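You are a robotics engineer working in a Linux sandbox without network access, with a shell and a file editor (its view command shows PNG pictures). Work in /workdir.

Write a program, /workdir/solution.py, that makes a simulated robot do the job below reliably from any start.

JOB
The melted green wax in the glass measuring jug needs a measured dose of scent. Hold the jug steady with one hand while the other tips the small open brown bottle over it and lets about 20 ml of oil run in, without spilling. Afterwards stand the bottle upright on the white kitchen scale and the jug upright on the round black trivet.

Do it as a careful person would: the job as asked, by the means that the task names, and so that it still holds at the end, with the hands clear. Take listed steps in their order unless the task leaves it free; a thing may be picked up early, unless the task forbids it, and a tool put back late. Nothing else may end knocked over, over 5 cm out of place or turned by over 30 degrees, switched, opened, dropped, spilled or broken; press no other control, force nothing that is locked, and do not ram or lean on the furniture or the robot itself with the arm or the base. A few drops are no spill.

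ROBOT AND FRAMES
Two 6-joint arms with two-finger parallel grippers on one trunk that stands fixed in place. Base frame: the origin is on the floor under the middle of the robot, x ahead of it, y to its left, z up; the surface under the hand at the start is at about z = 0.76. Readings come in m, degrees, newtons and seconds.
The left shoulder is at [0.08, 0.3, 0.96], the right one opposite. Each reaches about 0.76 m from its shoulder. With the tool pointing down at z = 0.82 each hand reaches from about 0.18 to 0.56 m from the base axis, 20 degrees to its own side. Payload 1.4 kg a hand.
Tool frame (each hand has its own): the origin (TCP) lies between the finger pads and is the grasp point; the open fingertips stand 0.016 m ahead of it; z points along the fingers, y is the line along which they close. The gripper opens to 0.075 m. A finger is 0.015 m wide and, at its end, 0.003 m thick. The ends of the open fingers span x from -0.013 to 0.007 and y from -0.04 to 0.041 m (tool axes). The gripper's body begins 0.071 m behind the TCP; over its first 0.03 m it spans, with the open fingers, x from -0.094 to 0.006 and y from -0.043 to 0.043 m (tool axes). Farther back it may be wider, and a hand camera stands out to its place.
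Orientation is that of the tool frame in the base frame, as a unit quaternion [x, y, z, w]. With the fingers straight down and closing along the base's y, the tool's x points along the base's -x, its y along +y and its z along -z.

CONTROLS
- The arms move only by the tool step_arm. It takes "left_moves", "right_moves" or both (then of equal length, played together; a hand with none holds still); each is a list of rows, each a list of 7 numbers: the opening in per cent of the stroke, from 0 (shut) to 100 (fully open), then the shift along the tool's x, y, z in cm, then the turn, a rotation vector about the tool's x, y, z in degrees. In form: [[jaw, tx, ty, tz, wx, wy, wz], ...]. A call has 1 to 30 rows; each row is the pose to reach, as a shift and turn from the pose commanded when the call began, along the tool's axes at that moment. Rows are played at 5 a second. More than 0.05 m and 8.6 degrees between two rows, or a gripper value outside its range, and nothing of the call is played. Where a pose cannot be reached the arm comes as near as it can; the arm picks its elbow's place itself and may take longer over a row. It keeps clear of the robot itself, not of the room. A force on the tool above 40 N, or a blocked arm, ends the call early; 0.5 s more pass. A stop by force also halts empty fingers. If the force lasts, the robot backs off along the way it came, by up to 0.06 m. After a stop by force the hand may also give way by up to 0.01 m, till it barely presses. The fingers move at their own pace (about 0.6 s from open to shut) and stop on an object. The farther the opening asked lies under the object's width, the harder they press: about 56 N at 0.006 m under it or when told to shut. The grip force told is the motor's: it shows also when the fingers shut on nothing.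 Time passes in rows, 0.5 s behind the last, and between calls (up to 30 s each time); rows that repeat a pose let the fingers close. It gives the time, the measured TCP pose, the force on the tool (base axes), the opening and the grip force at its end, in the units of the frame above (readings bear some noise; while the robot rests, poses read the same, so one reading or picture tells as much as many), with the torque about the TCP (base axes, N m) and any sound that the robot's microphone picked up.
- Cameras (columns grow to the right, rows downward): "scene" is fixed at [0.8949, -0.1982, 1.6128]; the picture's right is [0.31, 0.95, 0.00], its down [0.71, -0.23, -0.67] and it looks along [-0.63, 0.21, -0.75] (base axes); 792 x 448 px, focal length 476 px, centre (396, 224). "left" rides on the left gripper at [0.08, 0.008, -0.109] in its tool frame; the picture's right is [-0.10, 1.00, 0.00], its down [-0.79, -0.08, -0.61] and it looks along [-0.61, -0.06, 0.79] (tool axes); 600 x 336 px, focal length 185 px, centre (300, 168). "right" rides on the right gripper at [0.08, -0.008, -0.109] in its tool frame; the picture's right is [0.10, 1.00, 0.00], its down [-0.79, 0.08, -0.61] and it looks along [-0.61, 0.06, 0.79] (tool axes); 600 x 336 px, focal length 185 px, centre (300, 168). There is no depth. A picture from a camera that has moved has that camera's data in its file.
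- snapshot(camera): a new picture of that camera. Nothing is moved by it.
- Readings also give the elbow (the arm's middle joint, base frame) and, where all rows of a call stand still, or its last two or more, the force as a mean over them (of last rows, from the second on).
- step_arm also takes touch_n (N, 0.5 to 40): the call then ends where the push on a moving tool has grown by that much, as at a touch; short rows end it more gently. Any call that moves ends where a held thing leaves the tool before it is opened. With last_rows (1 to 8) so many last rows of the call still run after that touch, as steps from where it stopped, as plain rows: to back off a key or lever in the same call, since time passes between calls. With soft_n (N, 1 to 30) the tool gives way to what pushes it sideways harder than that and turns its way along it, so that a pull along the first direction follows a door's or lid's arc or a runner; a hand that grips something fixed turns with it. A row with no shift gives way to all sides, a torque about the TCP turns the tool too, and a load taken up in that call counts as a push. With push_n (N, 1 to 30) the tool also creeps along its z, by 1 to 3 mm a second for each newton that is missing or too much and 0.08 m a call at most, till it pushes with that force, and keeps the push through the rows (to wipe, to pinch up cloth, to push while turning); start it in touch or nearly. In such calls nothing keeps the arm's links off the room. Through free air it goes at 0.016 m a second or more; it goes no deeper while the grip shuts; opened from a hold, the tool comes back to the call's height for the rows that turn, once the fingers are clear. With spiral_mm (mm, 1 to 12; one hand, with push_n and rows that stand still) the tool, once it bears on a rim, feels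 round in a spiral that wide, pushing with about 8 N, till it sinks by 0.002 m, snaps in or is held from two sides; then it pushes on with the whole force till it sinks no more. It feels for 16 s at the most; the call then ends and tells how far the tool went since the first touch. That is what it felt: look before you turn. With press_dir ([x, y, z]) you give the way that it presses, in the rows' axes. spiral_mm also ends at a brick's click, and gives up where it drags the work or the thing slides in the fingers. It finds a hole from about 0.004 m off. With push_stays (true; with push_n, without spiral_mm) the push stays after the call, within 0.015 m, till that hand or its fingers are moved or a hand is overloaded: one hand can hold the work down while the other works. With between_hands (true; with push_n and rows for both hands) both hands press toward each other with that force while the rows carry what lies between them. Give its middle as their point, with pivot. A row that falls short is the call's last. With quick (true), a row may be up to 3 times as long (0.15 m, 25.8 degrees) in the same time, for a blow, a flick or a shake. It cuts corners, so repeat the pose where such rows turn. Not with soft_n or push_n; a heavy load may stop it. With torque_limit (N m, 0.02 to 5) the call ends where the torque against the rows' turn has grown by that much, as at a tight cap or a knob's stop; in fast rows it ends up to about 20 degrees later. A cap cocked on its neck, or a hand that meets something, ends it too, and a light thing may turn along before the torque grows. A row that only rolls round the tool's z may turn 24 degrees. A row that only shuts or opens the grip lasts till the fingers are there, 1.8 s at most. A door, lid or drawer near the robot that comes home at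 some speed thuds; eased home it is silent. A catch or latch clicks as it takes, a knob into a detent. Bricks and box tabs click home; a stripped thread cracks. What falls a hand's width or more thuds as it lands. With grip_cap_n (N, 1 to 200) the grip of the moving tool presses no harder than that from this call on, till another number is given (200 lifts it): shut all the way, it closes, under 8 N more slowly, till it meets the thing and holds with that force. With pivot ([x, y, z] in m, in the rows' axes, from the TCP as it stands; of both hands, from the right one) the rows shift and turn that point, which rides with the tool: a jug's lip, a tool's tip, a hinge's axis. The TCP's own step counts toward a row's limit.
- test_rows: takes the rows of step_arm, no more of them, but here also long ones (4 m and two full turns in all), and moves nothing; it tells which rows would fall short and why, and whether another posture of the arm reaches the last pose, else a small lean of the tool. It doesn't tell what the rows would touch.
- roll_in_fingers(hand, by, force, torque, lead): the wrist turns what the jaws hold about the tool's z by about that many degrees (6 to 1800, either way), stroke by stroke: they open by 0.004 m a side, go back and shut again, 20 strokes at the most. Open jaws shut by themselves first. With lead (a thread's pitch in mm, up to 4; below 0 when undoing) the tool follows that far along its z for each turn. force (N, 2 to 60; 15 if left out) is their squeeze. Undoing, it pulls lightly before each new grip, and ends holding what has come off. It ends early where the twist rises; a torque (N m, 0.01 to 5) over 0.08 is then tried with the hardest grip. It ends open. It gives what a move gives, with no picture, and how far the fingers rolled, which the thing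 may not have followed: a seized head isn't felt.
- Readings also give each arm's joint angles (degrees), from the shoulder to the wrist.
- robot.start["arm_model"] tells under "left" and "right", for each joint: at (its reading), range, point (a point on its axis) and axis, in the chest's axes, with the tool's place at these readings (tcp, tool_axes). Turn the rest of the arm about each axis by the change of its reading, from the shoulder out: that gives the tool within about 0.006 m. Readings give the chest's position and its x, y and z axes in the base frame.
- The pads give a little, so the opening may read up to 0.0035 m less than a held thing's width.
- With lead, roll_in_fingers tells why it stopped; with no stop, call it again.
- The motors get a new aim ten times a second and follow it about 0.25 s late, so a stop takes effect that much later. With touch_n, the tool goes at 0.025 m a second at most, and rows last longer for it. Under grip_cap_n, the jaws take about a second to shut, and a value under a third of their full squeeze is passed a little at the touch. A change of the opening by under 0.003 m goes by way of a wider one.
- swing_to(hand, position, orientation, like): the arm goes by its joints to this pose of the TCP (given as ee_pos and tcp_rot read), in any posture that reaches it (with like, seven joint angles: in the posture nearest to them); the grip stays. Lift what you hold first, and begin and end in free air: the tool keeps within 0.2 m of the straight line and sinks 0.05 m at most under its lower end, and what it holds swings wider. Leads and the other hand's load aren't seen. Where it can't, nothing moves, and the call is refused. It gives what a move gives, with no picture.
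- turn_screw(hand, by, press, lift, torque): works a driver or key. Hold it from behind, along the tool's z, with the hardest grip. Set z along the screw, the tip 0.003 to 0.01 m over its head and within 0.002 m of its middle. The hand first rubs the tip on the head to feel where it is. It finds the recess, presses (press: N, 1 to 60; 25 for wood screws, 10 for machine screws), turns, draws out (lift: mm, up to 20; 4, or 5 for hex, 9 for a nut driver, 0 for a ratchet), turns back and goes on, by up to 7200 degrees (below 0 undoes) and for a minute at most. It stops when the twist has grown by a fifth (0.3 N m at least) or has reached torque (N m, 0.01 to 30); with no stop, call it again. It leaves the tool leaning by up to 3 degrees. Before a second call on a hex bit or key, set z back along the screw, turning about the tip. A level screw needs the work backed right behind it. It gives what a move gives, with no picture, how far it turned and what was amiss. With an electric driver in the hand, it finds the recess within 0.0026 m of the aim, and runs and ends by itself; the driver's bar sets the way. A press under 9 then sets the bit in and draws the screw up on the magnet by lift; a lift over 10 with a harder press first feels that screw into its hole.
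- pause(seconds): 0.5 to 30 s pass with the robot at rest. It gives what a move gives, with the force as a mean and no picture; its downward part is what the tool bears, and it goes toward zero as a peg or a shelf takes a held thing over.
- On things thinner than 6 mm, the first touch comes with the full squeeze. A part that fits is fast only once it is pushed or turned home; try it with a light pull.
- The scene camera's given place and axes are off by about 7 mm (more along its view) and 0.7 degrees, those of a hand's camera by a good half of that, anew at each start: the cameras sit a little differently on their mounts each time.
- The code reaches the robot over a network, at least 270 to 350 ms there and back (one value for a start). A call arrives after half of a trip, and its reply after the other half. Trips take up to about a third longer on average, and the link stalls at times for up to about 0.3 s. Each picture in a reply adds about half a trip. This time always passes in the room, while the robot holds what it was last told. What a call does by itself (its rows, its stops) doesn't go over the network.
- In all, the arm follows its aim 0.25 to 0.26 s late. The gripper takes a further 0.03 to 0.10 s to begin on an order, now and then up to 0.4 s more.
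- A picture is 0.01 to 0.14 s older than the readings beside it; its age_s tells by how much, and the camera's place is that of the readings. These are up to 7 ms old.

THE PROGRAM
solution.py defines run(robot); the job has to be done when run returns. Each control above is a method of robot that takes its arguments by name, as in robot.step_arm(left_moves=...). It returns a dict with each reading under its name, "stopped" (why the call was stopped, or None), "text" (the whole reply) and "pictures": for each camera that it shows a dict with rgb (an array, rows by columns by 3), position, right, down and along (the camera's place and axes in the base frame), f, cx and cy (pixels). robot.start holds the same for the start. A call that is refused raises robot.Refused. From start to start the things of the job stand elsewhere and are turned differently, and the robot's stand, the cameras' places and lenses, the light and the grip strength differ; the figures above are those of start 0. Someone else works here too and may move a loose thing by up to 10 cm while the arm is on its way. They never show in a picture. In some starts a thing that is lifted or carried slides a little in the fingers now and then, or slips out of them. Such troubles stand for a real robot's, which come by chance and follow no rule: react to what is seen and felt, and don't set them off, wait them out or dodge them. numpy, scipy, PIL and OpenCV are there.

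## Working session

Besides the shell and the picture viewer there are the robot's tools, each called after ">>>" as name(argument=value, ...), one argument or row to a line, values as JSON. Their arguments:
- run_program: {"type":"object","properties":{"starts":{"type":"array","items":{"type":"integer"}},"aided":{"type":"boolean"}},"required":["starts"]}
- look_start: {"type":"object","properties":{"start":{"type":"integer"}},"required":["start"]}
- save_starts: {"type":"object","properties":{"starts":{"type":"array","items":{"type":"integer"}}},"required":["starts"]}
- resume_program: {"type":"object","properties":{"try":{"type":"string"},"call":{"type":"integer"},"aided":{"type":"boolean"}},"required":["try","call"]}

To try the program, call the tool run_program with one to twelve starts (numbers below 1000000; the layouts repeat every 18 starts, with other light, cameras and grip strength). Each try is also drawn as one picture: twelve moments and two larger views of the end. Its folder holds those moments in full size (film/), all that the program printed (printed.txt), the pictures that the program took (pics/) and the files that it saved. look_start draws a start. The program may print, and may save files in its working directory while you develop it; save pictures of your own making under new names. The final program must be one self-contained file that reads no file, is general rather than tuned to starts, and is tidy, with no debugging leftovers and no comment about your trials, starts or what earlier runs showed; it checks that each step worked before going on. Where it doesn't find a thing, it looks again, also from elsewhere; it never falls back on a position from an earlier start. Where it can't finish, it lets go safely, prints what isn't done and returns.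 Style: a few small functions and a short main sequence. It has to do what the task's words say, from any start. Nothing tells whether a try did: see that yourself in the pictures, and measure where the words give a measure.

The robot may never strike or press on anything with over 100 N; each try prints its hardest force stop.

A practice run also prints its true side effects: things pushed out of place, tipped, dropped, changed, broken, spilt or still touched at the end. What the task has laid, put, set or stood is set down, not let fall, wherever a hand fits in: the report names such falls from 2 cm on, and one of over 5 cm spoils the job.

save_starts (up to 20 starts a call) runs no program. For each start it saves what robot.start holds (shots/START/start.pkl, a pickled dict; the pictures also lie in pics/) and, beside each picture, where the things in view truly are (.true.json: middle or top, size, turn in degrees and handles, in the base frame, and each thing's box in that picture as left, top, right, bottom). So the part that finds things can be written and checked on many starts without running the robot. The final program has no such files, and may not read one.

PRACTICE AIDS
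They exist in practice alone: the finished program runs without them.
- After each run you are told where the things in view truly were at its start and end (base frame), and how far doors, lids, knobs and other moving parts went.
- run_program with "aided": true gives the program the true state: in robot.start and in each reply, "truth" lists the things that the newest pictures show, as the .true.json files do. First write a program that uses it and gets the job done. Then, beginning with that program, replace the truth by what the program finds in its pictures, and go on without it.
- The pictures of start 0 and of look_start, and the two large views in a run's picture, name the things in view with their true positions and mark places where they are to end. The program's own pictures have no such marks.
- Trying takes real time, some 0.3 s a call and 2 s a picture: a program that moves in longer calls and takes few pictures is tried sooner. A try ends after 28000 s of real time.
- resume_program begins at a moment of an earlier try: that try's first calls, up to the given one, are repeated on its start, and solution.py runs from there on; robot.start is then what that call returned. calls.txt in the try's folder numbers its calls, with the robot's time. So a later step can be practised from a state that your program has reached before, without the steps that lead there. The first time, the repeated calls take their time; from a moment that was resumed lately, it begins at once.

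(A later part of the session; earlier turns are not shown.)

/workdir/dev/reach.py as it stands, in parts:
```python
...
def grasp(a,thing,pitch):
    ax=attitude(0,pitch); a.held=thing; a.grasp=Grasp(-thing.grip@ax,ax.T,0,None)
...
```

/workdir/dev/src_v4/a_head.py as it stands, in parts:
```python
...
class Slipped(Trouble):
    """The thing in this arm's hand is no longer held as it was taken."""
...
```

```bash
cd /workdir && cat src/d_job.py src/z_dev.py dev/z_loosen.py
```

```text
# ---------------------------------------------------------------- finding and taking

VIEWPOINTS = {  # x, y, heading, pitch
    'left': [(0.40, 0.22, -15, 5), (0.34, 0.12, 0, 0), (0.41, 0.08, -30, 14),
             (0.34, 0.33, -25, 5), (0.47, 0.2, -10, 15)],
    'right': [(0.40, -0.16, 20, 15), (0.40, -0.05, 10, 10), (0.34, -0.26, 30, 10), (0.33, -0.1, 10, 5)]}
BOTTLE_PITCH = 55
HOLD_PITCH, HOLD_TURN = -46, 116  # the jug is carried from the side, its handle turned this far left of the arm


def survey(arm):
    """Look over the table from above, from one viewpoint after another, till load and stand are found."""
    for x, y, heading, pitch in 2 * VIEWPOINTS[arm.side]:
        arm.rise(TABLE + 0.19)
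        arm.swing(np.array([x, y, TABLE + 0.24]), attitude(heading, pitch))
        if not arm.mount.any():
            arm.find_mount()
        guesses = [(thing, np.array([0.44, y, TABLE, 0])) for thing in (arm.load, TRIVET, SCALE)]
        found = arm.locate(arm.view(), guesses, 0.19, 0.36)
        if arm.load.name in found and arm.stand.name in arm.seen and arm.mount.any():
            return found[arm.load.name]
    raise Lost(f"cannot see the {(arm.load if arm.stand.name in arm.seen else arm.stand).name}")


def see_again(arm, view, place, span):
    """The load's place as a nearer view shows it."""
    found = arm.locate(view, [(arm.load, place)], span)
    if not found:
        raise Trouble(f"the {arm.load.name} is not where it should be")
    return np.r_[found[arm.load.name][:3], place[3]]


def grip_point(thing, place):
    return place[:3] + turn(UP, place[3]) @ thing.grip


def take_bottle(arm):
    """Grip the bottle round its body."""
    bottle = survey(arm)
    bottle[3] = arm.bearing(bottle)
    axes = attitude(bottle[3], BOTTLE_PITCH)
    arm.move(grip_point(BOTTLE, bottle) - 0.13 * axes[:, 2] + 0.06 * UP, axes, within=0.015)
    for gap in (0.13, 0.08, 0.04, 0):
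        arm.move(grip_point(BOTTLE, bottle) - gap * axes[:, 2], axes, within=0.004 + gap / 12, speed=0.08)
        bottle = see_again(arm, arm.view(), bottle, 0.012 + gap / 6)
    arm.take(bottle)


def clear_best(scores):
    """The direction with the best score, if it stands well above all others."""
    best = np.argmax(gaussian_filter1d(scores, 2, mode='wrap'))
    return best if scores[best] > scores[np.abs(wrapped(np.arange(360) - best)) > 20].max() + 0.25 else None


def find_jug(arm):
    """The jug's place with its handle's direction, from as many close views as it takes."""
    jug, scores = survey(arm), np.zeros(360)
    for count, (swing, distance) in enumerate([(-30, 0.24), (35, 0.24), (0, 0.21), (-60, 0.26), (70, 0.26)]):
        attitudes = [attitude(arm.bearing(jug) + swing, pitch) for pitch in range(-16, 41, 8)]
        in_view = CAMERA + distance * turn([0, 1, 0], -22)[:, 2]
        poses = [(jug[:3] + WAX_HEIGHT * UP - axes @ in_view, axes) for axes in attitudes]
        arm.move(*max(poses, key=lambda pose: min(8, arm.margin(pose))), within=0.03)
        view = arm.view()
        found = arm.locate(view, [(JUG, jug)], 0.12)
        if found:
            scores *= apart(found['jug'], jug) < 0.03
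            jug = found['jug']
            scores += view.handle_scores(jug)
            if count and clear_best(scores) is not None:
                return np.r_[jug[:3], clear_best(scores)]
    raise Trouble("cannot see the jug's handle")


def handle_pose(jug, pitch, reverse=False, above=0.0):
    """The pose that pinches the handle's top bar; reversed, the hand faces the other way."""
    return grip_point(JUG, jug) + above * UP, attitude(jug[3] + 180 * reverse, pitch)


def take_handle(arm, jug, pitch, reverse=False):
    """Come down over the handle, looking at the jug on the way, and grip it. Returns the jug's place."""
    position, axes = arm.pose()
    over = handle_pose(jug, 10 if reverse else pitch, reverse, 0.07)
    headings = [wrapped(azimuth_of(facing[:, 1]) - 90 - arm.bearing(jug)) for facing in (axes, over[1])]
    halfway = (position + over[0]) / 2 + 0.01 * UP, attitude(arm.bearing(jug) + np.mean(headings), max(pitch, 10))
    arm.follow([halfway, over])
    arm.move(*over, within=0.01, speed=0.08)
    view = arm.view()
    jug = see_again(arm, view, jug, 0.03)
    handle = clear_best(view.handle_scores(jug))
    if handle is not None:
        if abs(wrapped(handle - jug[3])) > 20:
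            raise Trouble("the jug's handle is not where it should be")
        jug[3] += wrapped(handle - jug[3])
    for above in (0.04, 0):
        arm.move(*handle_pose(jug, pitch, reverse, above), within=0.003 + above / 10, speed=0.08)
        if not reverse:
            jug = see_again(arm, arm.view(), jug, 0.012)
    arm.take(jug)
    return jug


def turning_path(arm, jug, reverse):
    """Places through which the jug turns, beside the trivet, till its handle points to the left."""
    goal = np.array([np.clip(jug[0], 0.38, 0.47), max(jug[1], arm.seen['trivet'][1] + 0.15), TABLE, 0])
    goal[3] = arm.bearing(goal) + HOLD_TURN - 5
    most = 60 if reverse else 300
    way = np.r_[(goal - jug)[:3], most - (jug[3] - goal[3] + most) % 360]
    return [jug + way * np.r_[[min(1, 3 * share)] * 3, share] for share in np.linspace(0, 1, 13)]


def turn_jug(arm, jug):
    """Turn the jug round by its handle, gripped from above in whichever way the arm can follow."""
    def room(style):
        poses = [handle_pose(place, *style) for place in turning_path(arm, jug, style[1])[::3]]
        return min(6, arm.margin(handle_pose(jug, *style, 0.07), *poses))

    pitch, reverse = max([(10, False), (20, False), (27, True), (27, False), (35, True)], key=room)
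    path = turning_path(arm, take_handle(arm, jug, pitch, reverse), reverse)
    arm.follow([arm.pose_to_hold(place + [0, 0, 0.018, 0]) for place in path], 0.1)
    set_down(arm, TABLE)
    return path[-1]


def take_jug(arm):
    """Grip the jug's handle from the side, after turning the jug where that needs it."""
    jug = find_jug(arm)
    if arm.margin(handle_pose(jug, HOLD_PITCH), handle_pose(jug, HOLD_PITCH, above=0.07)) < 5:
        jug = turn_jug(arm, jug)
    take_handle(arm, jug, HOLD_PITCH)


# ---------------------------------------------------------------- carrying and putting down

def spot_on_stand(arm, farthest=0.7):
    """The place for the arm's load on the scale's pan or on the trivet, but no farther ahead than given."""
    place = arm.seen[arm.stand.name]
    middle = place[:3] + STAND_HEIGHT * UP + (0.012 * toward(place[3]) if arm.stand is SCALE else 0)
    middle[0] = min(middle[0], farthest)
    return np.r_[middle, arm.bearing(middle) + (HOLD_TURN if arm.load is JUG else 0)]


def hold_over_stand(arm, farthest=0.7):
    """Take the load, if need be, and carry it till it hangs just over its stand."""
    if not arm.grasp:
        (take_jug if arm.load is JUG else take_bottle)(arm)
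    for _ in range(35):
        arm.watch_stand()
        if arm.carry_toward(spot_on_stand(arm, farthest)):
            return
        arm.check_grip()
    raise Trouble(f"the {arm.load.name} cannot be brought over the {arm.stand.name}")


def set_down(arm, height):
    """Lower the load onto a surface, till its lowest edge is there or it stops sinking, and let go."""
    gaps = [arm.place_of_held()[2] - height]
    with suppress(Slipped):
        while gaps[-1] > 0.0015 * arm.tilt_of_held() and (len(gaps) < 7 or gaps[-7] - gaps[-1] > 0.001):
            arm.play([np.r_[-0.4 * UP @ arm.pose()[1], 0, 0, 0]] * 2)
            gaps.append(arm.place_of_held()[2] - height)
    let_go(arm)


def let_go(arm):
    """Open the fingers and draw the hand away, back from the bottle or up from the jug."""
    arm.grip(100)
    position, axes = arm.pose()
    if arm.load is BOTTLE and position[2] < TABLE + 0.15:
        arm.move(position - 0.09 * axes[:, 2], axes, within=0.02, speed=0.08)
    arm.rise(TABLE + 0.17)


def put_on_stand(arm):
    """Stand the load on the scale or the trivet, and see that it stands there."""
    hold_over_stand(arm)
    if arm.load is JUG and arm.locate(arm.view(), [(TRIVET, arm.seen['trivet'])], 0.04):
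        hold_over_stand(arm)
    place = spot_on_stand(arm)
    heading = arm.bearing(place)
    set_down(arm, place[2])
    for back, height in ((0.11, 0.17), (0.06, 0.2), (0.14, 0.22)):
        arm.rise(TABLE + 0.2)
        arm.swing(place[:3] - back * toward(heading) + height * UP, attitude(heading, 8))
        found = arm.locate(arm.view(), [(arm.load, place), (arm.stand, arm.seen[arm.stand.name])], 0.06)
        if arm.load.name in found and apart(found[arm.load.name], spot_on_stand(arm)) < 0.035:
            return
    raise Trouble(f"the {arm.load.name} is not seen standing on the {arm.stand.name}")


def put_down(arm):
    """Stand what the hand still holds on the first flat spot on the way to its stand, and let go."""
    if not arm.grasp or arm.width < 0.007:
        return let_go(arm)
    offset, inner, _ = arm.grasp
    by_neck = arm.load is BOTTLE and arm.width < BOTTLE.width - 0.005
    arm.grasp = Grasp(-0.1 * inner[:, 2] if by_neck else offset, inner, arm.width)
    for _ in range(20):
        here = arm.place_of_held()
        if here[2] < (TABLE + 0.01 if arm.astride(here) else arm.surface(here) + 0.035):
            break
        arm.carry_toward(spot_on_stand(arm))
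    set_down(arm, arm.surface(here))


# ---------------------------------------------------------------- pouring

DOSE, PER_DEGREE = 20, 3.6    # in ml; once the oil runs, each further degree of tilt lets that much out
DRY_TILT, LAST_TILT = 72, 95  # between these tilts the jug is watched for oil
SPOTS, DROPS = 40, 15         # so many of the wax's pixels show the first oil, and so many change when more follows
UNSEEN = 8                    # in ml; so much does not run without a drop being seen
POUR_REACH = 0.47             # the farthest ahead that the bottle can be tipped over the jug


def pour_pose(arm, jug, tilt):
    """The tool's pose with the bottle tipped that far and its lip over the jug, clear of the other hand."""
    height, back = (np.interp(tilt, [0, 30, 50, 60, 70, 78, 85], values) for values in (
        [0.14, 0.115, 0.08, 0.067, 0.056, 0.048, 0.04], [0.09, 0.05, 0.025, 0.012, 0.01, 0.01, 0.01]))
    tipped, way = turn(toward(jug[3] + 147), tilt), toward(jug[3] + 57)
    lip = jug[:3] + (RIM_HEIGHT + height) * UP - back * way
    return arm.pose_to_hold(np.r_[lip - tipped @ (BOTTLE_HEIGHT * UP + 0.009 * way), jug[3] + 12], tipped)


def tip(arm, jug, goal):
    """Tip the bottle over the jug, forward or back, to that tilt."""
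    tilts = np.linspace(arm.tilt_of_held(), goal, 8)[1:]
    arm.follow([pour_pose(arm, jug, tilt) for tilt in tilts], 0.08)


def settled_view(left):
    """A view of the wax once it has had time to settle; sloshing wax glints much like oil."""
    left.play(np.zeros((12, 6)))
    return left.check_grip()


def let_run(left, right, jug):
    """Tip the bottle on in small steps till the dose is out. The steps count while oil is seen to fall."""
    view, running, changed, unseen = left.check_grip(), False, 0, 0
    for _ in range(80):
        tilt, missing = right.tilt_of_held(), (DOSE - right.poured) / PER_DEGREE
        if missing < 0.25:
            return right.play(np.zeros((25, 6)))
        if tilt > LAST_TILT:
            break
        right.follow([pour_pose(right, jug, tilt + np.clip(missing / 2, 0.3, 1 if running else 0.5))], 0.05)
        gained = (right.tilt_of_held() - tilt) * PER_DEGREE
        right.poured += gained * running
        earlier, grasp, view = view, left.grasp, left.check_grip()
        if left.grasp is not grasp:  # the jug has swung in the fingers, so this view tells nothing
            view = settled_view(left)
        elif running:
            unseen = 0 if view.specks(earlier) else unseen + gained
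            if unseen > UNSEEN:  # the oil has stopped
                right.poured, running, changed, unseen = right.poured - unseen, False, 0, 0
        else:
            changed += view.specks(earlier)
            running = changed > DROPS if right.poured else view.spots() > SPOTS and settled_view(left).spots() > SPOTS
            right.poured += gained / 2 * running
    raise Trouble(f"only about {right.poured:.0f} ml are seen to run into the jug")


def dose(left, right):
    """Hold the jug in the air over the trivet and let the dose of oil run in."""
    hold_over_stand(right)
    hold_over_stand(left, POUR_REACH)
    jug = left.place_of_held()
    right.check_grip()
    right.rise(right.pose()[0][2] + 0.04)
    right.move(*pour_pose(right, jug, 0), within=0.01, speed=0.1)
    try:
        for tilt in (45, DRY_TILT - 3):
            right.check_grip()
            tip(right, jug, tilt)
            right.locate(right.view(), [(TRIVET, left.seen['trivet'])], 0.03)
        right.move(*pour_pose(right, jug, DRY_TILT), within=0.004, speed=0.05)
        right.check_grip()
        let_run(left, right, jug)
    finally:
        tip(right, jug, 0)


# ---------------------------------------------------------------- the job

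def make_room(left, right, trouble):
    """After a trouble: the bottle leaves the jug's side, a load that slipped is put down, empty hands draw away."""
    slipped = trouble.arm if isinstance(trouble, Slipped) else None
    if right.grasp and right is not slipped:
        hold_over_stand(right)
    for arm in (right, left):
        if arm is slipped or not arm.grasp:
            put_down(arm)


def run(robot):
    left, right = Arm(robot, 'left', JUG, TRIVET), Arm(robot, 'right', BOTTLE, SCALE)
    steps = {"dose the wax": lambda: dose(left, right),
             "stand the bottle on the scale": lambda: put_on_stand(right),
             "stand the jug on the trivet": lambda: put_on_stand(left)}
    trouble = None
    for _ in range(20):
        try:
            if trouble:
                make_room(left, right, trouble)
            for name in list(steps):
                steps[name]()
                del steps[name]
            return
        except (Trouble, robot.Refused) as error:
            trouble = error
            print(f"Trouble: {trouble}")
            if isinstance(trouble, Lost):
                break
    for arm in (right, left):
        with suppress(Trouble, robot.Refused):
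            put_down(arm)
    print("Not done: " + "; ".join(steps))




# ---- DEV ONLY
import pickle, traceback, sys
LOG = []
TRUTH = {}
class Spy:
    def __init__(self, robot):
        self.robot, self.start, self.Refused = robot, robot.start, robot.Refused
        self.last = robot.start; self.take(robot.start); LOG.append(('start', None, robot.start))
    def take(self, reply):
        for t in reply.get('truth') or []:
            if 'centre' not in t: continue
            c = np.array(t['centre'], float); y = t.get('yaw', 0); n = t['name']
            if n == 'glass measuring jug': TRUTH['jug'] = np.r_[c + 0.02 * toward(y) - 0.049 * UP, wrapped(y + 180), t.get('tilt', 0)]
            if n == 'trivet': TRUTH['trivet'] = np.r_[c - 0.009 * UP, 0, 0]
            if n == 'kitchen scale': TRUTH['scale'] = np.r_[c - 0.009 * UP, wrapped(y + 90), 0]
            if n == 'fragrance oil bottle': TRUTH['bottle'] = np.r_[c - 0.0565 * UP, 0, t.get('tilt', 0)]
    def step_arm(self, **k):
        self.last = self.robot.step_arm(**k); LOG.append(('step', k, {a: b for a, b in self.last.items() if a != 'truth'})); return self.last
    def snapshot(self, **k):
        r = self.robot.snapshot(**k); self.take(r); LOG.append(('snap', k, {**self.last, **r, 'truth0': {a: b.copy() for a, b in TRUTH.items()}})); return r
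TEXT = []
def note(tag, arm, found, extra=''):
    LOG.append(('note', tag, dict(side=arm.side, error=arm.error.copy(), cov=arm.cov.copy(), mount=arm.mount, found={k: v.copy() for k, v in found.items()}, grasp=arm.grasp and tuple(arm.grasp), held=arm.grasp and arm.load.name, truth=dict(TRUTH))))
    with np.printoptions(precision=0, suppress=True, linewidth=200):
        TEXT.append(' '.join(['%5.1f #%d %s %-12s' % (arm.robot.last['time_s'], sum(l[0] == 'snap' for l in LOG) - 1, arm.side[0], tag), 'w%.1f' % (1000 * arm.width), extra,
              *['| %s z%.0f' % (n, 1000 * (p[2] - TABLE)) + (' off %s t%.0f' % ((p[:3] - TRUTH[n][:3]) * 1000, TRUTH[n][4]) + (' az%+.0f' % wrapped(p[3] - TRUTH[n][3]) if n == 'jug' else '') if n in TRUTH else '') for n, p in found.items()]]))
def _wrap(owner, name, after):
    f = getattr(owner, name) if owner else globals()[name]
    def g(*a, **k):
        who = sys._getframe(1).f_code.co_name
        if who == 'see_again': who = sys._getframe(2).f_code.co_name
        try: r = f(*a, **k)
        except Exception as e:
            if owner: TEXT.append('   !! %s in %s/%s' % (e, who, name))
            raise
        after(who, r, *a); return r
    setattr(owner, name, g) if owner else globals().__setitem__(name, g)
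_wrap(Arm, 'locate', lambda who, r, arm, *a: note(who, arm, r))
_wrap(Arm, 'take', lambda who, r, arm, place: note('take', arm, {arm.load.name: arm.place_of_held()}, 'F%.0f tcp %s' % (arm.reading[arm.side + '_grasp_force'], np.round(-1000 * arm.grasp.offset @ arm.grasp.axes))))
ARMS = {}
_wrap(Arm, '__init__', lambda who, r, arm, robot, side, *a: ARMS.__setitem__(side, arm))
_wrap(Arm, 'check_grip', lambda who, r, arm: note('grip/' + who[:6], arm, {arm.load.name: arm.place_of_held()}, 'tilt %.1f pitch %.0f grip %.0f' % (arm.tilt_of_held(), np.degrees(np.arccos(-arm.grasp.axes[2, 2])), -1000 * (arm.grasp.offset @ arm.grasp.axes)[2]) + (' btilt %.2f (%s) ml %.1f' % (ARMS['right'].tilt_of_held(), TRUTH.get('bottle', [0] * 5)[4], ARMS['right'].poured) if ARMS['right'].grasp and ARMS['right'].tilt_of_held() > 60 else '')))
_watch = Arm.watch_stand
def watch(arm):
    before, first = arm.seen[arm.stand.name].copy(), arm.scene_offset is None
    _watch(arm)
    if (first and arm.scene_offset is not None) or apart(before, arm.seen[arm.stand.name]) > 0:
        note('WATCH', arm, {arm.stand.name: arm.seen[arm.stand.name]}, 'offset %s moved %.0f' % (np.round(arm.scene_offset[:2] * 1000), 1000 * apart(before, arm.seen[arm.stand.name])))
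Arm.watch_stand = watch
_wrap(None, 'find_jug', lambda who, r, arm: note('HANDLE', arm, {'jug': r}))
_let_go = let_go
def let_go(arm):
    if arm.grasp:
        if TRUTH: arm.robot.snapshot(camera=arm.side)
        note('release', arm, {arm.load.name: arm.place_of_held()}, 'Fz %.1f' % arm.reading[arm.side + '_force'][2])
    _let_go(arm)
_run = run
def run(robot):
    try:
        _run(Spy(robot))
    finally:
        pickle.dump(LOG, open('log.pkl', 'wb')); open('notes.txt', 'w').write('\n'.join(TEXT) + '\n')

# ---- DEV: loosen the grip once per hand during (or just before) the stride over the edge, to see what a fall there does
_stride, _play = Arm.stride, Arm.play
CASES = {0.463: (0.0, 0.0), 0.462: (0.25, 0.25), 0.538: (0.5, 0.5), 0.5: (0.75, 0.75), 0.539: (0.0, 0.12), 0.472: (0.4, 0.62)}
def stride(arm, here, way):
    step = _stride(arm, here, way); arm.long = apart(step, here) > 0.034; return step
def play(arm, rows, **options):
    rows = np.array(rows)
    if getattr(arm, 'long', False) and not hasattr(arm, 'done') and arm.grasp and len(rows) > 1 and np.linalg.norm((arm.read_pose()[1] @ rows[-1, :3])[:2]) > 3.2:
        arm.done = True
        share = CASES[round(FIRST[0], 3)][arm.load is JUG]
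        k, n = int(round(share * len(rows))), len(rows)
        rows = np.vstack([rows] + [rows[-1:]] * max(0, k + 8 - n))
        moves = [[(arm.width + 0.0035) / 0.075 * 100 if k <= i < k + 5 else 0, *map(float, r)] for i, r in enumerate(rows)]
        print('LOOSEN', arm.load.name, 'row', k, 'of', n, 'gone %.0f of %.0f mm' % (10 * np.linalg.norm(rows[k, :3]), 10 * np.linalg.norm(rows[-1, :3])), 'z %.0f' % (1000 * (arm.place_of_held()[2] - TABLE)))
        arm.reading = arm.robot.step_arm(**{arm.side + '_moves': moves})
        arm.robot.snapshot(camera='scene'); arm.robot.snapshot(camera=arm.side)
        print('  then width %.1f' % (1000 * arm.width), arm.reading['stopped'], 'true', np.round(TRUTH[arm.load.name], 3))
        if arm.width < arm.grasp.width - 0.005: raise Slipped(arm)
        return
    _play(arm, rows, **options)
Arm.stride, Arm.play = stride, play
FIRST = []
def dose(left, right):
    if not FIRST: FIRST.append(TRUTH['bottle'][0])
    hold_over_stand(right); hold_over_stand(left, POUR_REACH)
```

```bash
cd /workdir && cat src/b_vis.py
```

```text
# ---------------------------------------------------------------- the things' shapes and looks

# parts: convex point sets; likeness: how much a pixel's colour, set against the table's, is the thing's;
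# least: the score that counts as a sighting; contrast: the mix of red, green and blue that is higher
# inside its outline than outside; round: alike from all sides; grip, width: where the pads hold it.
Thing = namedtuple('Thing', 'name parts likeness least contrast round grip width', defaults=(None, None))

SURE = 0.45  # a thing counts as found when this share of its outline lies on edges
WAX_HEIGHT, WAX_RADIUS = 0.044, 0.040
RIM_HEIGHT, RIM_RADIUS = 0.098, 0.051
BOTTLE_HEIGHT, STAND_HEIGHT = 0.113, 0.018

JUG = Thing('jug', [rings((WAX_RADIUS, WAX_HEIGHT))],
            lambda light, warm, green: ramp(light, -0.4, -0.9) * (0.3 + 0.7 * ramp(green, 0.22, 0.42)),
            0.2, (-1, 0, 0), True, np.array([0.071, 0, 0.085]), 0.012)
BOTTLE = Thing('bottle', [rings((0.018, 0), (0.021, 0.004), (0.021, 0.075), (0.019, 0.082), (0.012, 0.096)),
                          rings((0.0105, 0.096), (0.0105, BOTTLE_HEIGHT))],
               lambda light, warm, green: ramp(warm, 0.1, 0.5) * ramp(green, -0.05, -0.25),
               0.2, (0, 0, -1), True, np.array([-0.005, 0, 0.052]), 0.041)
TRIVET = Thing('trivet', [rings((0.073, STAND_HEIGHT), (0.075, 0.015), (0.075, 0.012), (0.073, 0.0095))],
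               lambda light, warm, green: ramp(light + 0.8 * warm, -0.25, -0.65),
               0.4, (-1, 0, 0), True)
SCALE = Thing('scale', [np.vstack([rings((0.018, STAND_HEIGHT), (0.018, 0.009))[::3] + [x, y, 0]
                                   for x, y in product(np.linspace(-0.092, 0.092, 7), (-0.067, 0, 0.067))])],
              lambda light, warm, green: ramp(light, -0.05, 0.25) * ramp(warm, -0.05, -0.2),
              0.35, (0, 0, 0.7), False)
JUG_FOOT = rings((0.035, 0.004), (WAX_RADIUS, WAX_HEIGHT))
SPOUT_DRIP = np.linspace([-0.046, 0, 0.059], [-0.061, 0, 0.097], 14)
HANDLE_BEND = np.array([[0.081, 0, 0.085], [0.084, 0, 0.083], [0.086, 0, 0.079]])
FINGERTIP = np.array([[-0.027, 0.0381, -0.0145], [-0.0063, 0.0381, 0.0161], [0.0065, 0.0381, 0.016],
                      [0.0073, 0.0401, 0.016], [0.0086, 0.0442, -0.0132]])
FINGER = np.vstack([FINGERTIP, [[-0.051, 0.0381, -0.05], [0.012, 0.058, -0.05], [0.012, 0.06, -0.062]]])
FINGERTIPS = Thing('fingertips', [FINGERTIP, FINGERTIP * [1, -1, 1]],
                   lambda light, warm, green: ramp(light, 0, -0.7), 0.3, (-1, 0, 0), False)


# ---------------------------------------------------------------- seeing

class View:
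    """A picture with its camera; only so many of its rows are looked at."""

    def __init__(self, picture, rows=1000):
        self.rgb = picture['rgb'].astype(np.float32)
        self.at = np.array(picture['position'], float)
        self.axes = np.array([picture['right'], picture['down'], picture['along']], float)
        self.f, self.centre = picture['f'], np.array([picture['cx'], picture['cy']]) - 0.5
        self.clear = np.ones(self.rgb.shape[:2], np.float32)
        self.clear[rows:] = 0
        table = grid([0.47, 0, TABLE, 0], x=(0.15, 0.01), y=(0.5, 0.02))[:, :3]
        table = table[(table - self.at) @ self.axes[2] > 0.03]
        shown = self.cover(table) * self.clear if len(table) else 0 * self.clear
        self.table_colour = np.median(self.rgb[(shown if shown.any() else self.clear) > 0], 0)

    def shift(self, error, about):
        """Move the camera by error: a shift, and a rotation vector about the given point."""
        rotation = Rotation.from_rotvec(error[3:]).as_matrix()
        self.at, self.axes = about + error[:3] + rotation @ (self.at - about), self.axes @ rotation.T

    def project(self, points):
        local = (points - self.at) @ self.axes.T
        return local[..., :2] / np.maximum(local[..., 2:], 1e-3) * self.f + self.centre

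    @staticmethod
    def sample(image, pixels):
        return map_coordinates(image, [pixels[..., 1], pixels[..., 0]], order=1)

    def cover(self, points):
        """The pixels that a convex body covers, as ones among zeros."""
        hull = cv2.convexHull(np.int32(np.clip(self.project(points), -5000, 5000)))
        return cv2.fillConvexPoly(np.zeros_like(self.clear), hull, 1)

    def hide(self, points):
        """Mark what lies behind a convex body as unseen."""
        self.clear *= 1 - cv2.dilate(self.cover(points), np.ones((5, 5)))

    def likeness(self, thing):
        ratios = (cv2.GaussianBlur(self.rgb, (0, 0), 0.8) + 8) / (self.table_colour + 8)
        red, green, blue = np.moveaxis(np.log(ratios), 2, 0)
        return thing.likeness((red + green + blue) / 3, red - blue, green - red).astype(np.float32)

    def outline(self, thing, place, spacing=2.0):
        """Points on the thing's silhouette (in its own frame) and their outward normals in the picture."""
        loops = []
        for part in thing.parts:
            part = part[(placed(part, place) - self.at) @ self.axes[2] > 0.02]
            if len(part) > 3:
                pixels = np.float32(self.project(placed(part, place)))
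                corners = cv2.convexHull(pixels, clockwise=False, returnPoints=False)[:, 0]
                loops.append((part[np.r_[corners, corners[0]]], pixels[corners]))
        points, normals = [np.zeros((0, 3))], [np.zeros((0, 2))]
        for loop, hull in loops:
            run = np.r_[0, np.cumsum(np.linalg.norm(np.roll(hull, -1, 0) - hull, axis=1))]
            marks = np.linspace(0, run[-1], int(np.clip(run[-1] / spacing, 24, 240)), endpoint=False)
            on = np.stack([np.interp(marks, run, coordinate) for coordinate in loop.T], 1)
            pixels = self.project(placed(on, place))
            along = np.roll(pixels, -1, 0) - np.roll(pixels, 1, 0)
            others = [other for _, other in loops if other is not hull]
            outer = [all(cv2.pointPolygonTest(other, tuple(pixel), True) < -1 for other in others) for pixel in pixels]
            points.append(on[outer])
            normals.append((along[:, ::-1] * [1, -1] / (np.linalg.norm(along, axis=1, keepdims=True) + 1e-9))[outer])
        return np.vstack(points), np.vstack(normals)

    def edges(self, thing, place, reach):
        """Outline points, the pixels of the strongest edge within reach of each, normals and weights."""
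        points, normals = self.outline(thing, place)
        pixels = self.project(placed(points, place))
        width = int(max(2, reach))
        offsets = np.arange(-2 * reach - width, 2 * reach + width + 1) / 2
        lines = pixels[:, None] + offsets[:, None] * normals[:, None]
        signal = self.rgb @ np.float32(thing.contrast) / self.table_colour.mean()
        profiles = np.mean([self.sample(signal, lines + k * normals[:, None, ::-1] * [1, -1]) for k in (-1, 0, 1)], 0)
        kernel = np.r_[np.ones(width), 0, -np.ones(width)] / width
        steps = np.lib.stride_tricks.sliding_window_view(profiles, len(kernel), axis=1) @ kernel
        offsets = offsets[width:-width]
        best = 1 + np.argmax((steps * np.exp(-0.3 * (offsets / reach) ** 2))[:, 1:-1], 1)
        before, peak, after = (steps[np.arange(len(best)), best + k] for k in (-1, 0, 1))
        bend = np.minimum(before - 2 * peak + after, -1e-6)
        offset = offsets[best] + np.clip(0.25 * (before - after) / bend, -0.5, 0.5)
        seen = self.sample(self.clear, lines).min(1, initial=1) > 0.99
        if thing is JUG:
            rays = self.at - placed(points, place)
            through = placed(points, place) + rays * (RIM_HEIGHT - WAX_HEIGHT) / rays[:, 2:]
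            seen &= apart(through, place[:3]) < RIM_RADIUS - 0.006
        return points[seen], (pixels + offset[:, None] * normals)[seen], normals[seen], ramp(peak, 0.02, 0.15)[seen]

    def scores(self, thing, places):
        """For each place, how much more the inside of the outline looks like the thing than the outside."""
        middle = np.mean(places, 0)
        points, normals = self.outline(thing, middle, 6.0)
        if len(points) == 0:
            return np.zeros(len(places))
        size = np.ptp(np.vstack(thing.parts)[:, 0])
        across = (normals @ self.axes[:2]) @ turn(UP, middle[3]) * np.clip(0.08 * size, 0.002, 0.01)
        places = np.array(places)
        if thing.round:
            places[:, 3] = middle[3] + azimuth_of(places[:, :3] - self.at) - azimuth_of(middle[:3] - self.at)
        inside, outside = (self.project(placed(points + side * across, places)) for side in (-1, 1))
        likeness, seen = self.likeness(thing), self.sample(self.clear, inside) * self.sample(self.clear, outside)
        gain = (self.sample(likeness, inside) - self.sample(likeness, outside)) * seen
        return gain.sum(1) / np.maximum(seen.sum(1), 0.6 * len(points))

    def peaks(self, thing, places):
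        """The best few places at which the thing seems to be, well apart from each other."""
        scores = self.scores(thing, places)
        for _ in range(3):
            if scores.max() > thing.least:
                best = places[scores.argmax()]
                scores[apart(places, best) < 0.03] = 0
                yield best

    def handle_scores(self, jug):
        """For each whole degree, the signs that the jug's handle points that way.

        The signs are the handle's dark bend and, opposite, the green run of wax under the spout.
        """
        self.hide(placed(JUG_FOOT, jug))
        places = np.c_[np.tile(jug[:3], (360, 1)), np.arange(360)]
        red, green, blue = np.moveaxis(np.log(cv2.GaussianBlur(self.rgb, (0, 0), 0.6) + 15), 2, 0)

        def stands_out(image, points, shifts, fully):
            pixels = np.array([self.project(placed(points + shift, places)) for shift in [0, *shifts, *-shifts]])
            middle, *around = self.sample(image, pixels)
            return np.mean(ramp(middle - np.max(around, 0), 0, fully) * self.sample(self.clear, pixels).min(0), 1)

        return (stands_out(2 * green - red - blue, SPOUT_DRIP, np.array([[0, 0.007, 0]]), 0.2)
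                + 0.4 * stands_out(-red, HANDLE_BEND, np.array([[0.016, 0, 0], [0, 0.014, 0]]), 0.6))

    def wax(self):
        """The pixels that show the wax through the jug's mouth; the view is in the jug's own frame."""
        return self.cover(rings((WAX_RADIUS - 0.005, WAX_HEIGHT))) * self.cover(rings((RIM_RADIUS - 0.009, RIM_HEIGHT)))

    def spots(self):
        """The number of the wax's pixels that lie in pale green spots, as floating oil makes them."""
        red, green, _ = np.moveaxis(self.rgb / self.table_colour, 2, 0)
        pale = cv2.morphologyEx(cv2.GaussianBlur(green, (0, 0), 0.8), cv2.MORPH_TOPHAT, np.ones((15, 15)))
        return np.sum((pale * self.wax() > 0.12) & (green > 1.25 * red))

    def specks(self, earlier):
        """The number of the wax's pixels that differ from an earlier view, as they do while oil falls."""
        now, before = (view.rgb.mean(2) / view.table_colour.mean() for view in (self, earlier))
        near = np.ones((5, 5))
        change = np.maximum(now - cv2.dilate(before, near), cv2.erode(before, near) - now)
        return np.sum(change * self.wax() > 0.1)


def fit(view, guesses, spread, reaches, camera_cov=1e-10 * np.eye(6), about=np.zeros(3)):
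    """Fit things' places and the camera's error to the edges in a view, and move the view's camera by that.

    Returns the places, the share of each outline that met an edge, the error and its covariance.
    """
    things, start = [thing for thing, _ in guesses], np.array([place for _, place in guesses], float)
    whiten, camera = np.linalg.inv(np.linalg.cholesky(camera_cov)), (view.at, view.axes)
    unknown = np.zeros(6 + start.size)

    def apply(unknown):
        view.at, view.axes = camera
        view.shift(unknown[:6], about)
        return start + unknown[6:].reshape(start.shape) * spread

    def misses(unknown):
        return [((view.project(placed(points, place)) - pixels) * normals).sum(1)
                for (points, pixels, normals, _), place in zip(found, apply(unknown))]

    def residuals(unknown):
        miss = np.concatenate(misses(unknown)) / (0.25 * reach)
        weights = np.concatenate([edges[3] for edges in found])
        return np.r_[0.6 * weights * np.sign(miss) * np.sqrt(np.log1p(miss ** 2)), whiten @ unknown[:6], unknown[6:]]

    for reach in reaches:
        found = [view.edges(thing, place, reach) for thing, place in zip(things, apply(unknown))]
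        solution = least_squares(residuals, unknown, x_scale='jac', max_nfev=12)
        unknown = solution.x
    shares = [np.sum((np.abs(miss) < 1) & (weights > 0.5)) / max(len(miss), 40)
              for miss, (*_, weights) in zip(misses(unknown), found)]
    return apply(unknown), shares, unknown[:6], np.linalg.inv(solution.jac.T @ solution.jac)[:6, :6]
```

```bash
cd /workdir && python3 dev/build.py && python3 -c "import ast;ast.parse(open('solution.py').read())" && python3 dev/build.py src/z_dev.py dev/z_loosen.py; diff dev/src_v4/c_arm.py src/c_arm.py; diff dev/src_v4/d_job.py src/d_job.py
```

```text
917 lines; too long: []
1007 lines; too long: -
111c111
<         if self.grasp and self.width < self.grasp.width - 0.005:
---
>         if self.grasp and (self.reading['stopped'] or not -0.005 < self.width - self.grasp.width < 0.001):
118,119c118,119
<         path = [self.read_pose()]
<         for position, axes in poses:
---
>         path = []
>         for position, axes in [self.pose(), *poses]:
269a270,280
>     def astride(self, places):
>         """Whether the load is over the scale's or the trivet's edge at these places, where a slip would tip it."""
>         radius = self.load.parts[0][:, 0].max()
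>         return self.surface(places, 1.25 * radius) > self.surface(places, -0.5 * radius)
> 
>     def stride(self, here, way):
>         """The next halt on the load's way; the stride is cut or drawn out so as not to end over an edge."""
>         shares = np.r_[1:0.25:-0.1, 1.1:3:0.1] / max(1, np.linalg.norm(way[:2]) / STRIDE, abs(way[3]) / 15)
>         halts = here + np.outer(np.minimum(shares, 1), way)
>         return halts[np.argmin(self.astride(halts))]
> 
274,275c285,286
<         step = here + way / max(1, apart(goal, here) / STRIDE, abs(way[3]) / 15)
<         height = self.surface(np.array([here, step]), 0.05).max() + HOVER
---
>         step = self.stride(here, way)
>         height = self.surface(np.linspace(here, step, 5), 0.05).max() + HOVER
156,161c156,161
<     gaps = []
<     while True:
<         gaps.append(arm.place_of_held()[2] - height)
<         if gaps[-1] < 0.0015 * arm.tilt_of_held() or (len(gaps) > 6 and gaps[-7] - gaps[-1] < 0.001):
<             return let_go(arm)
<         arm.play([np.r_[-0.4 * UP @ arm.pose()[1], 0, 0, 0]] * 2)
---
>     gaps = [arm.place_of_held()[2] - height]
>     with suppress(Slipped):
>         while gaps[-1] > 0.0015 * arm.tilt_of_held() and (len(gaps) < 7 or gaps[-7] - gaps[-1] > 0.001):
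>             arm.play([np.r_[-0.4 * UP @ arm.pose()[1], 0, 0, 0]] * 2)
>             gaps.append(arm.place_of_held()[2] - height)
>     let_go(arm)
192,194c192
<     if arm.grasp and arm.load is BOTTLE and 0.01 < arm.width < BOTTLE.width - 0.005:
<         arm.grasp = Grasp(-0.1 * arm.grasp.axes[:, 2], arm.grasp.axes, arm.width)  # held by its neck
<     if not arm.grasp or arm.width < arm.grasp.width - 0.005:
---
>     if not arm.grasp or arm.width < 0.007:
195a194,196
>     offset, inner, _ = arm.grasp
>     by_neck = arm.load is BOTTLE and arm.width < BOTTLE.width - 0.005
>     arm.grasp = Grasp(-0.1 * inner[:, 2] if by_neck else offset, inner, arm.width)
198c199
<         if here[2] < arm.surface(here, -0.035) + 0.025 and arm.surface(here, -0.035) == arm.surface(here, 0.04):
---
>         if here[2] < (TABLE + 0.01 if arm.astride(here) else arm.surface(here) + 0.035):
208a210
> UNSEEN = 8                    # in ml; so much does not run without a drop being seen
235c237
<     view, running, changed, unseen = left.check_grip(), False, 0, []
---
>     view, running, changed, unseen = left.check_grip(), False, 0, 0
249,251c251,253
<             unseen = [] if view.specks(earlier) else [*unseen, gained]
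<             if len(unseen) > 1:  # the oil has stopped
<                 right.poured, running, changed, unseen = right.poured - sum(unseen), False, 0, []
---
>             unseen = 0 if view.specks(earlier) else unseen + gained
>             if unseen > UNSEEN:  # the oil has stopped
>                 right.poured, running, changed, unseen = right.poured - unseen, False, 0, 0
```

```bash
cd /workdir && python3 - <<'E'
s=open('dev/z_loosen.py').read()
s=s.replace("if arm.width < arm.grasp.width - 0.005: raise Slipped(arm)","if arm.reading['stopped'] or not -0.005 < arm.width - arm.grasp.width < 0.001: raise Slipped(arm)")
open('dev/z_loosen.py','w').write(s)
E
python3 dev/build.py src/z_dev.py dev/z_loosen.py
```

```text
1007 lines; too long: -
```

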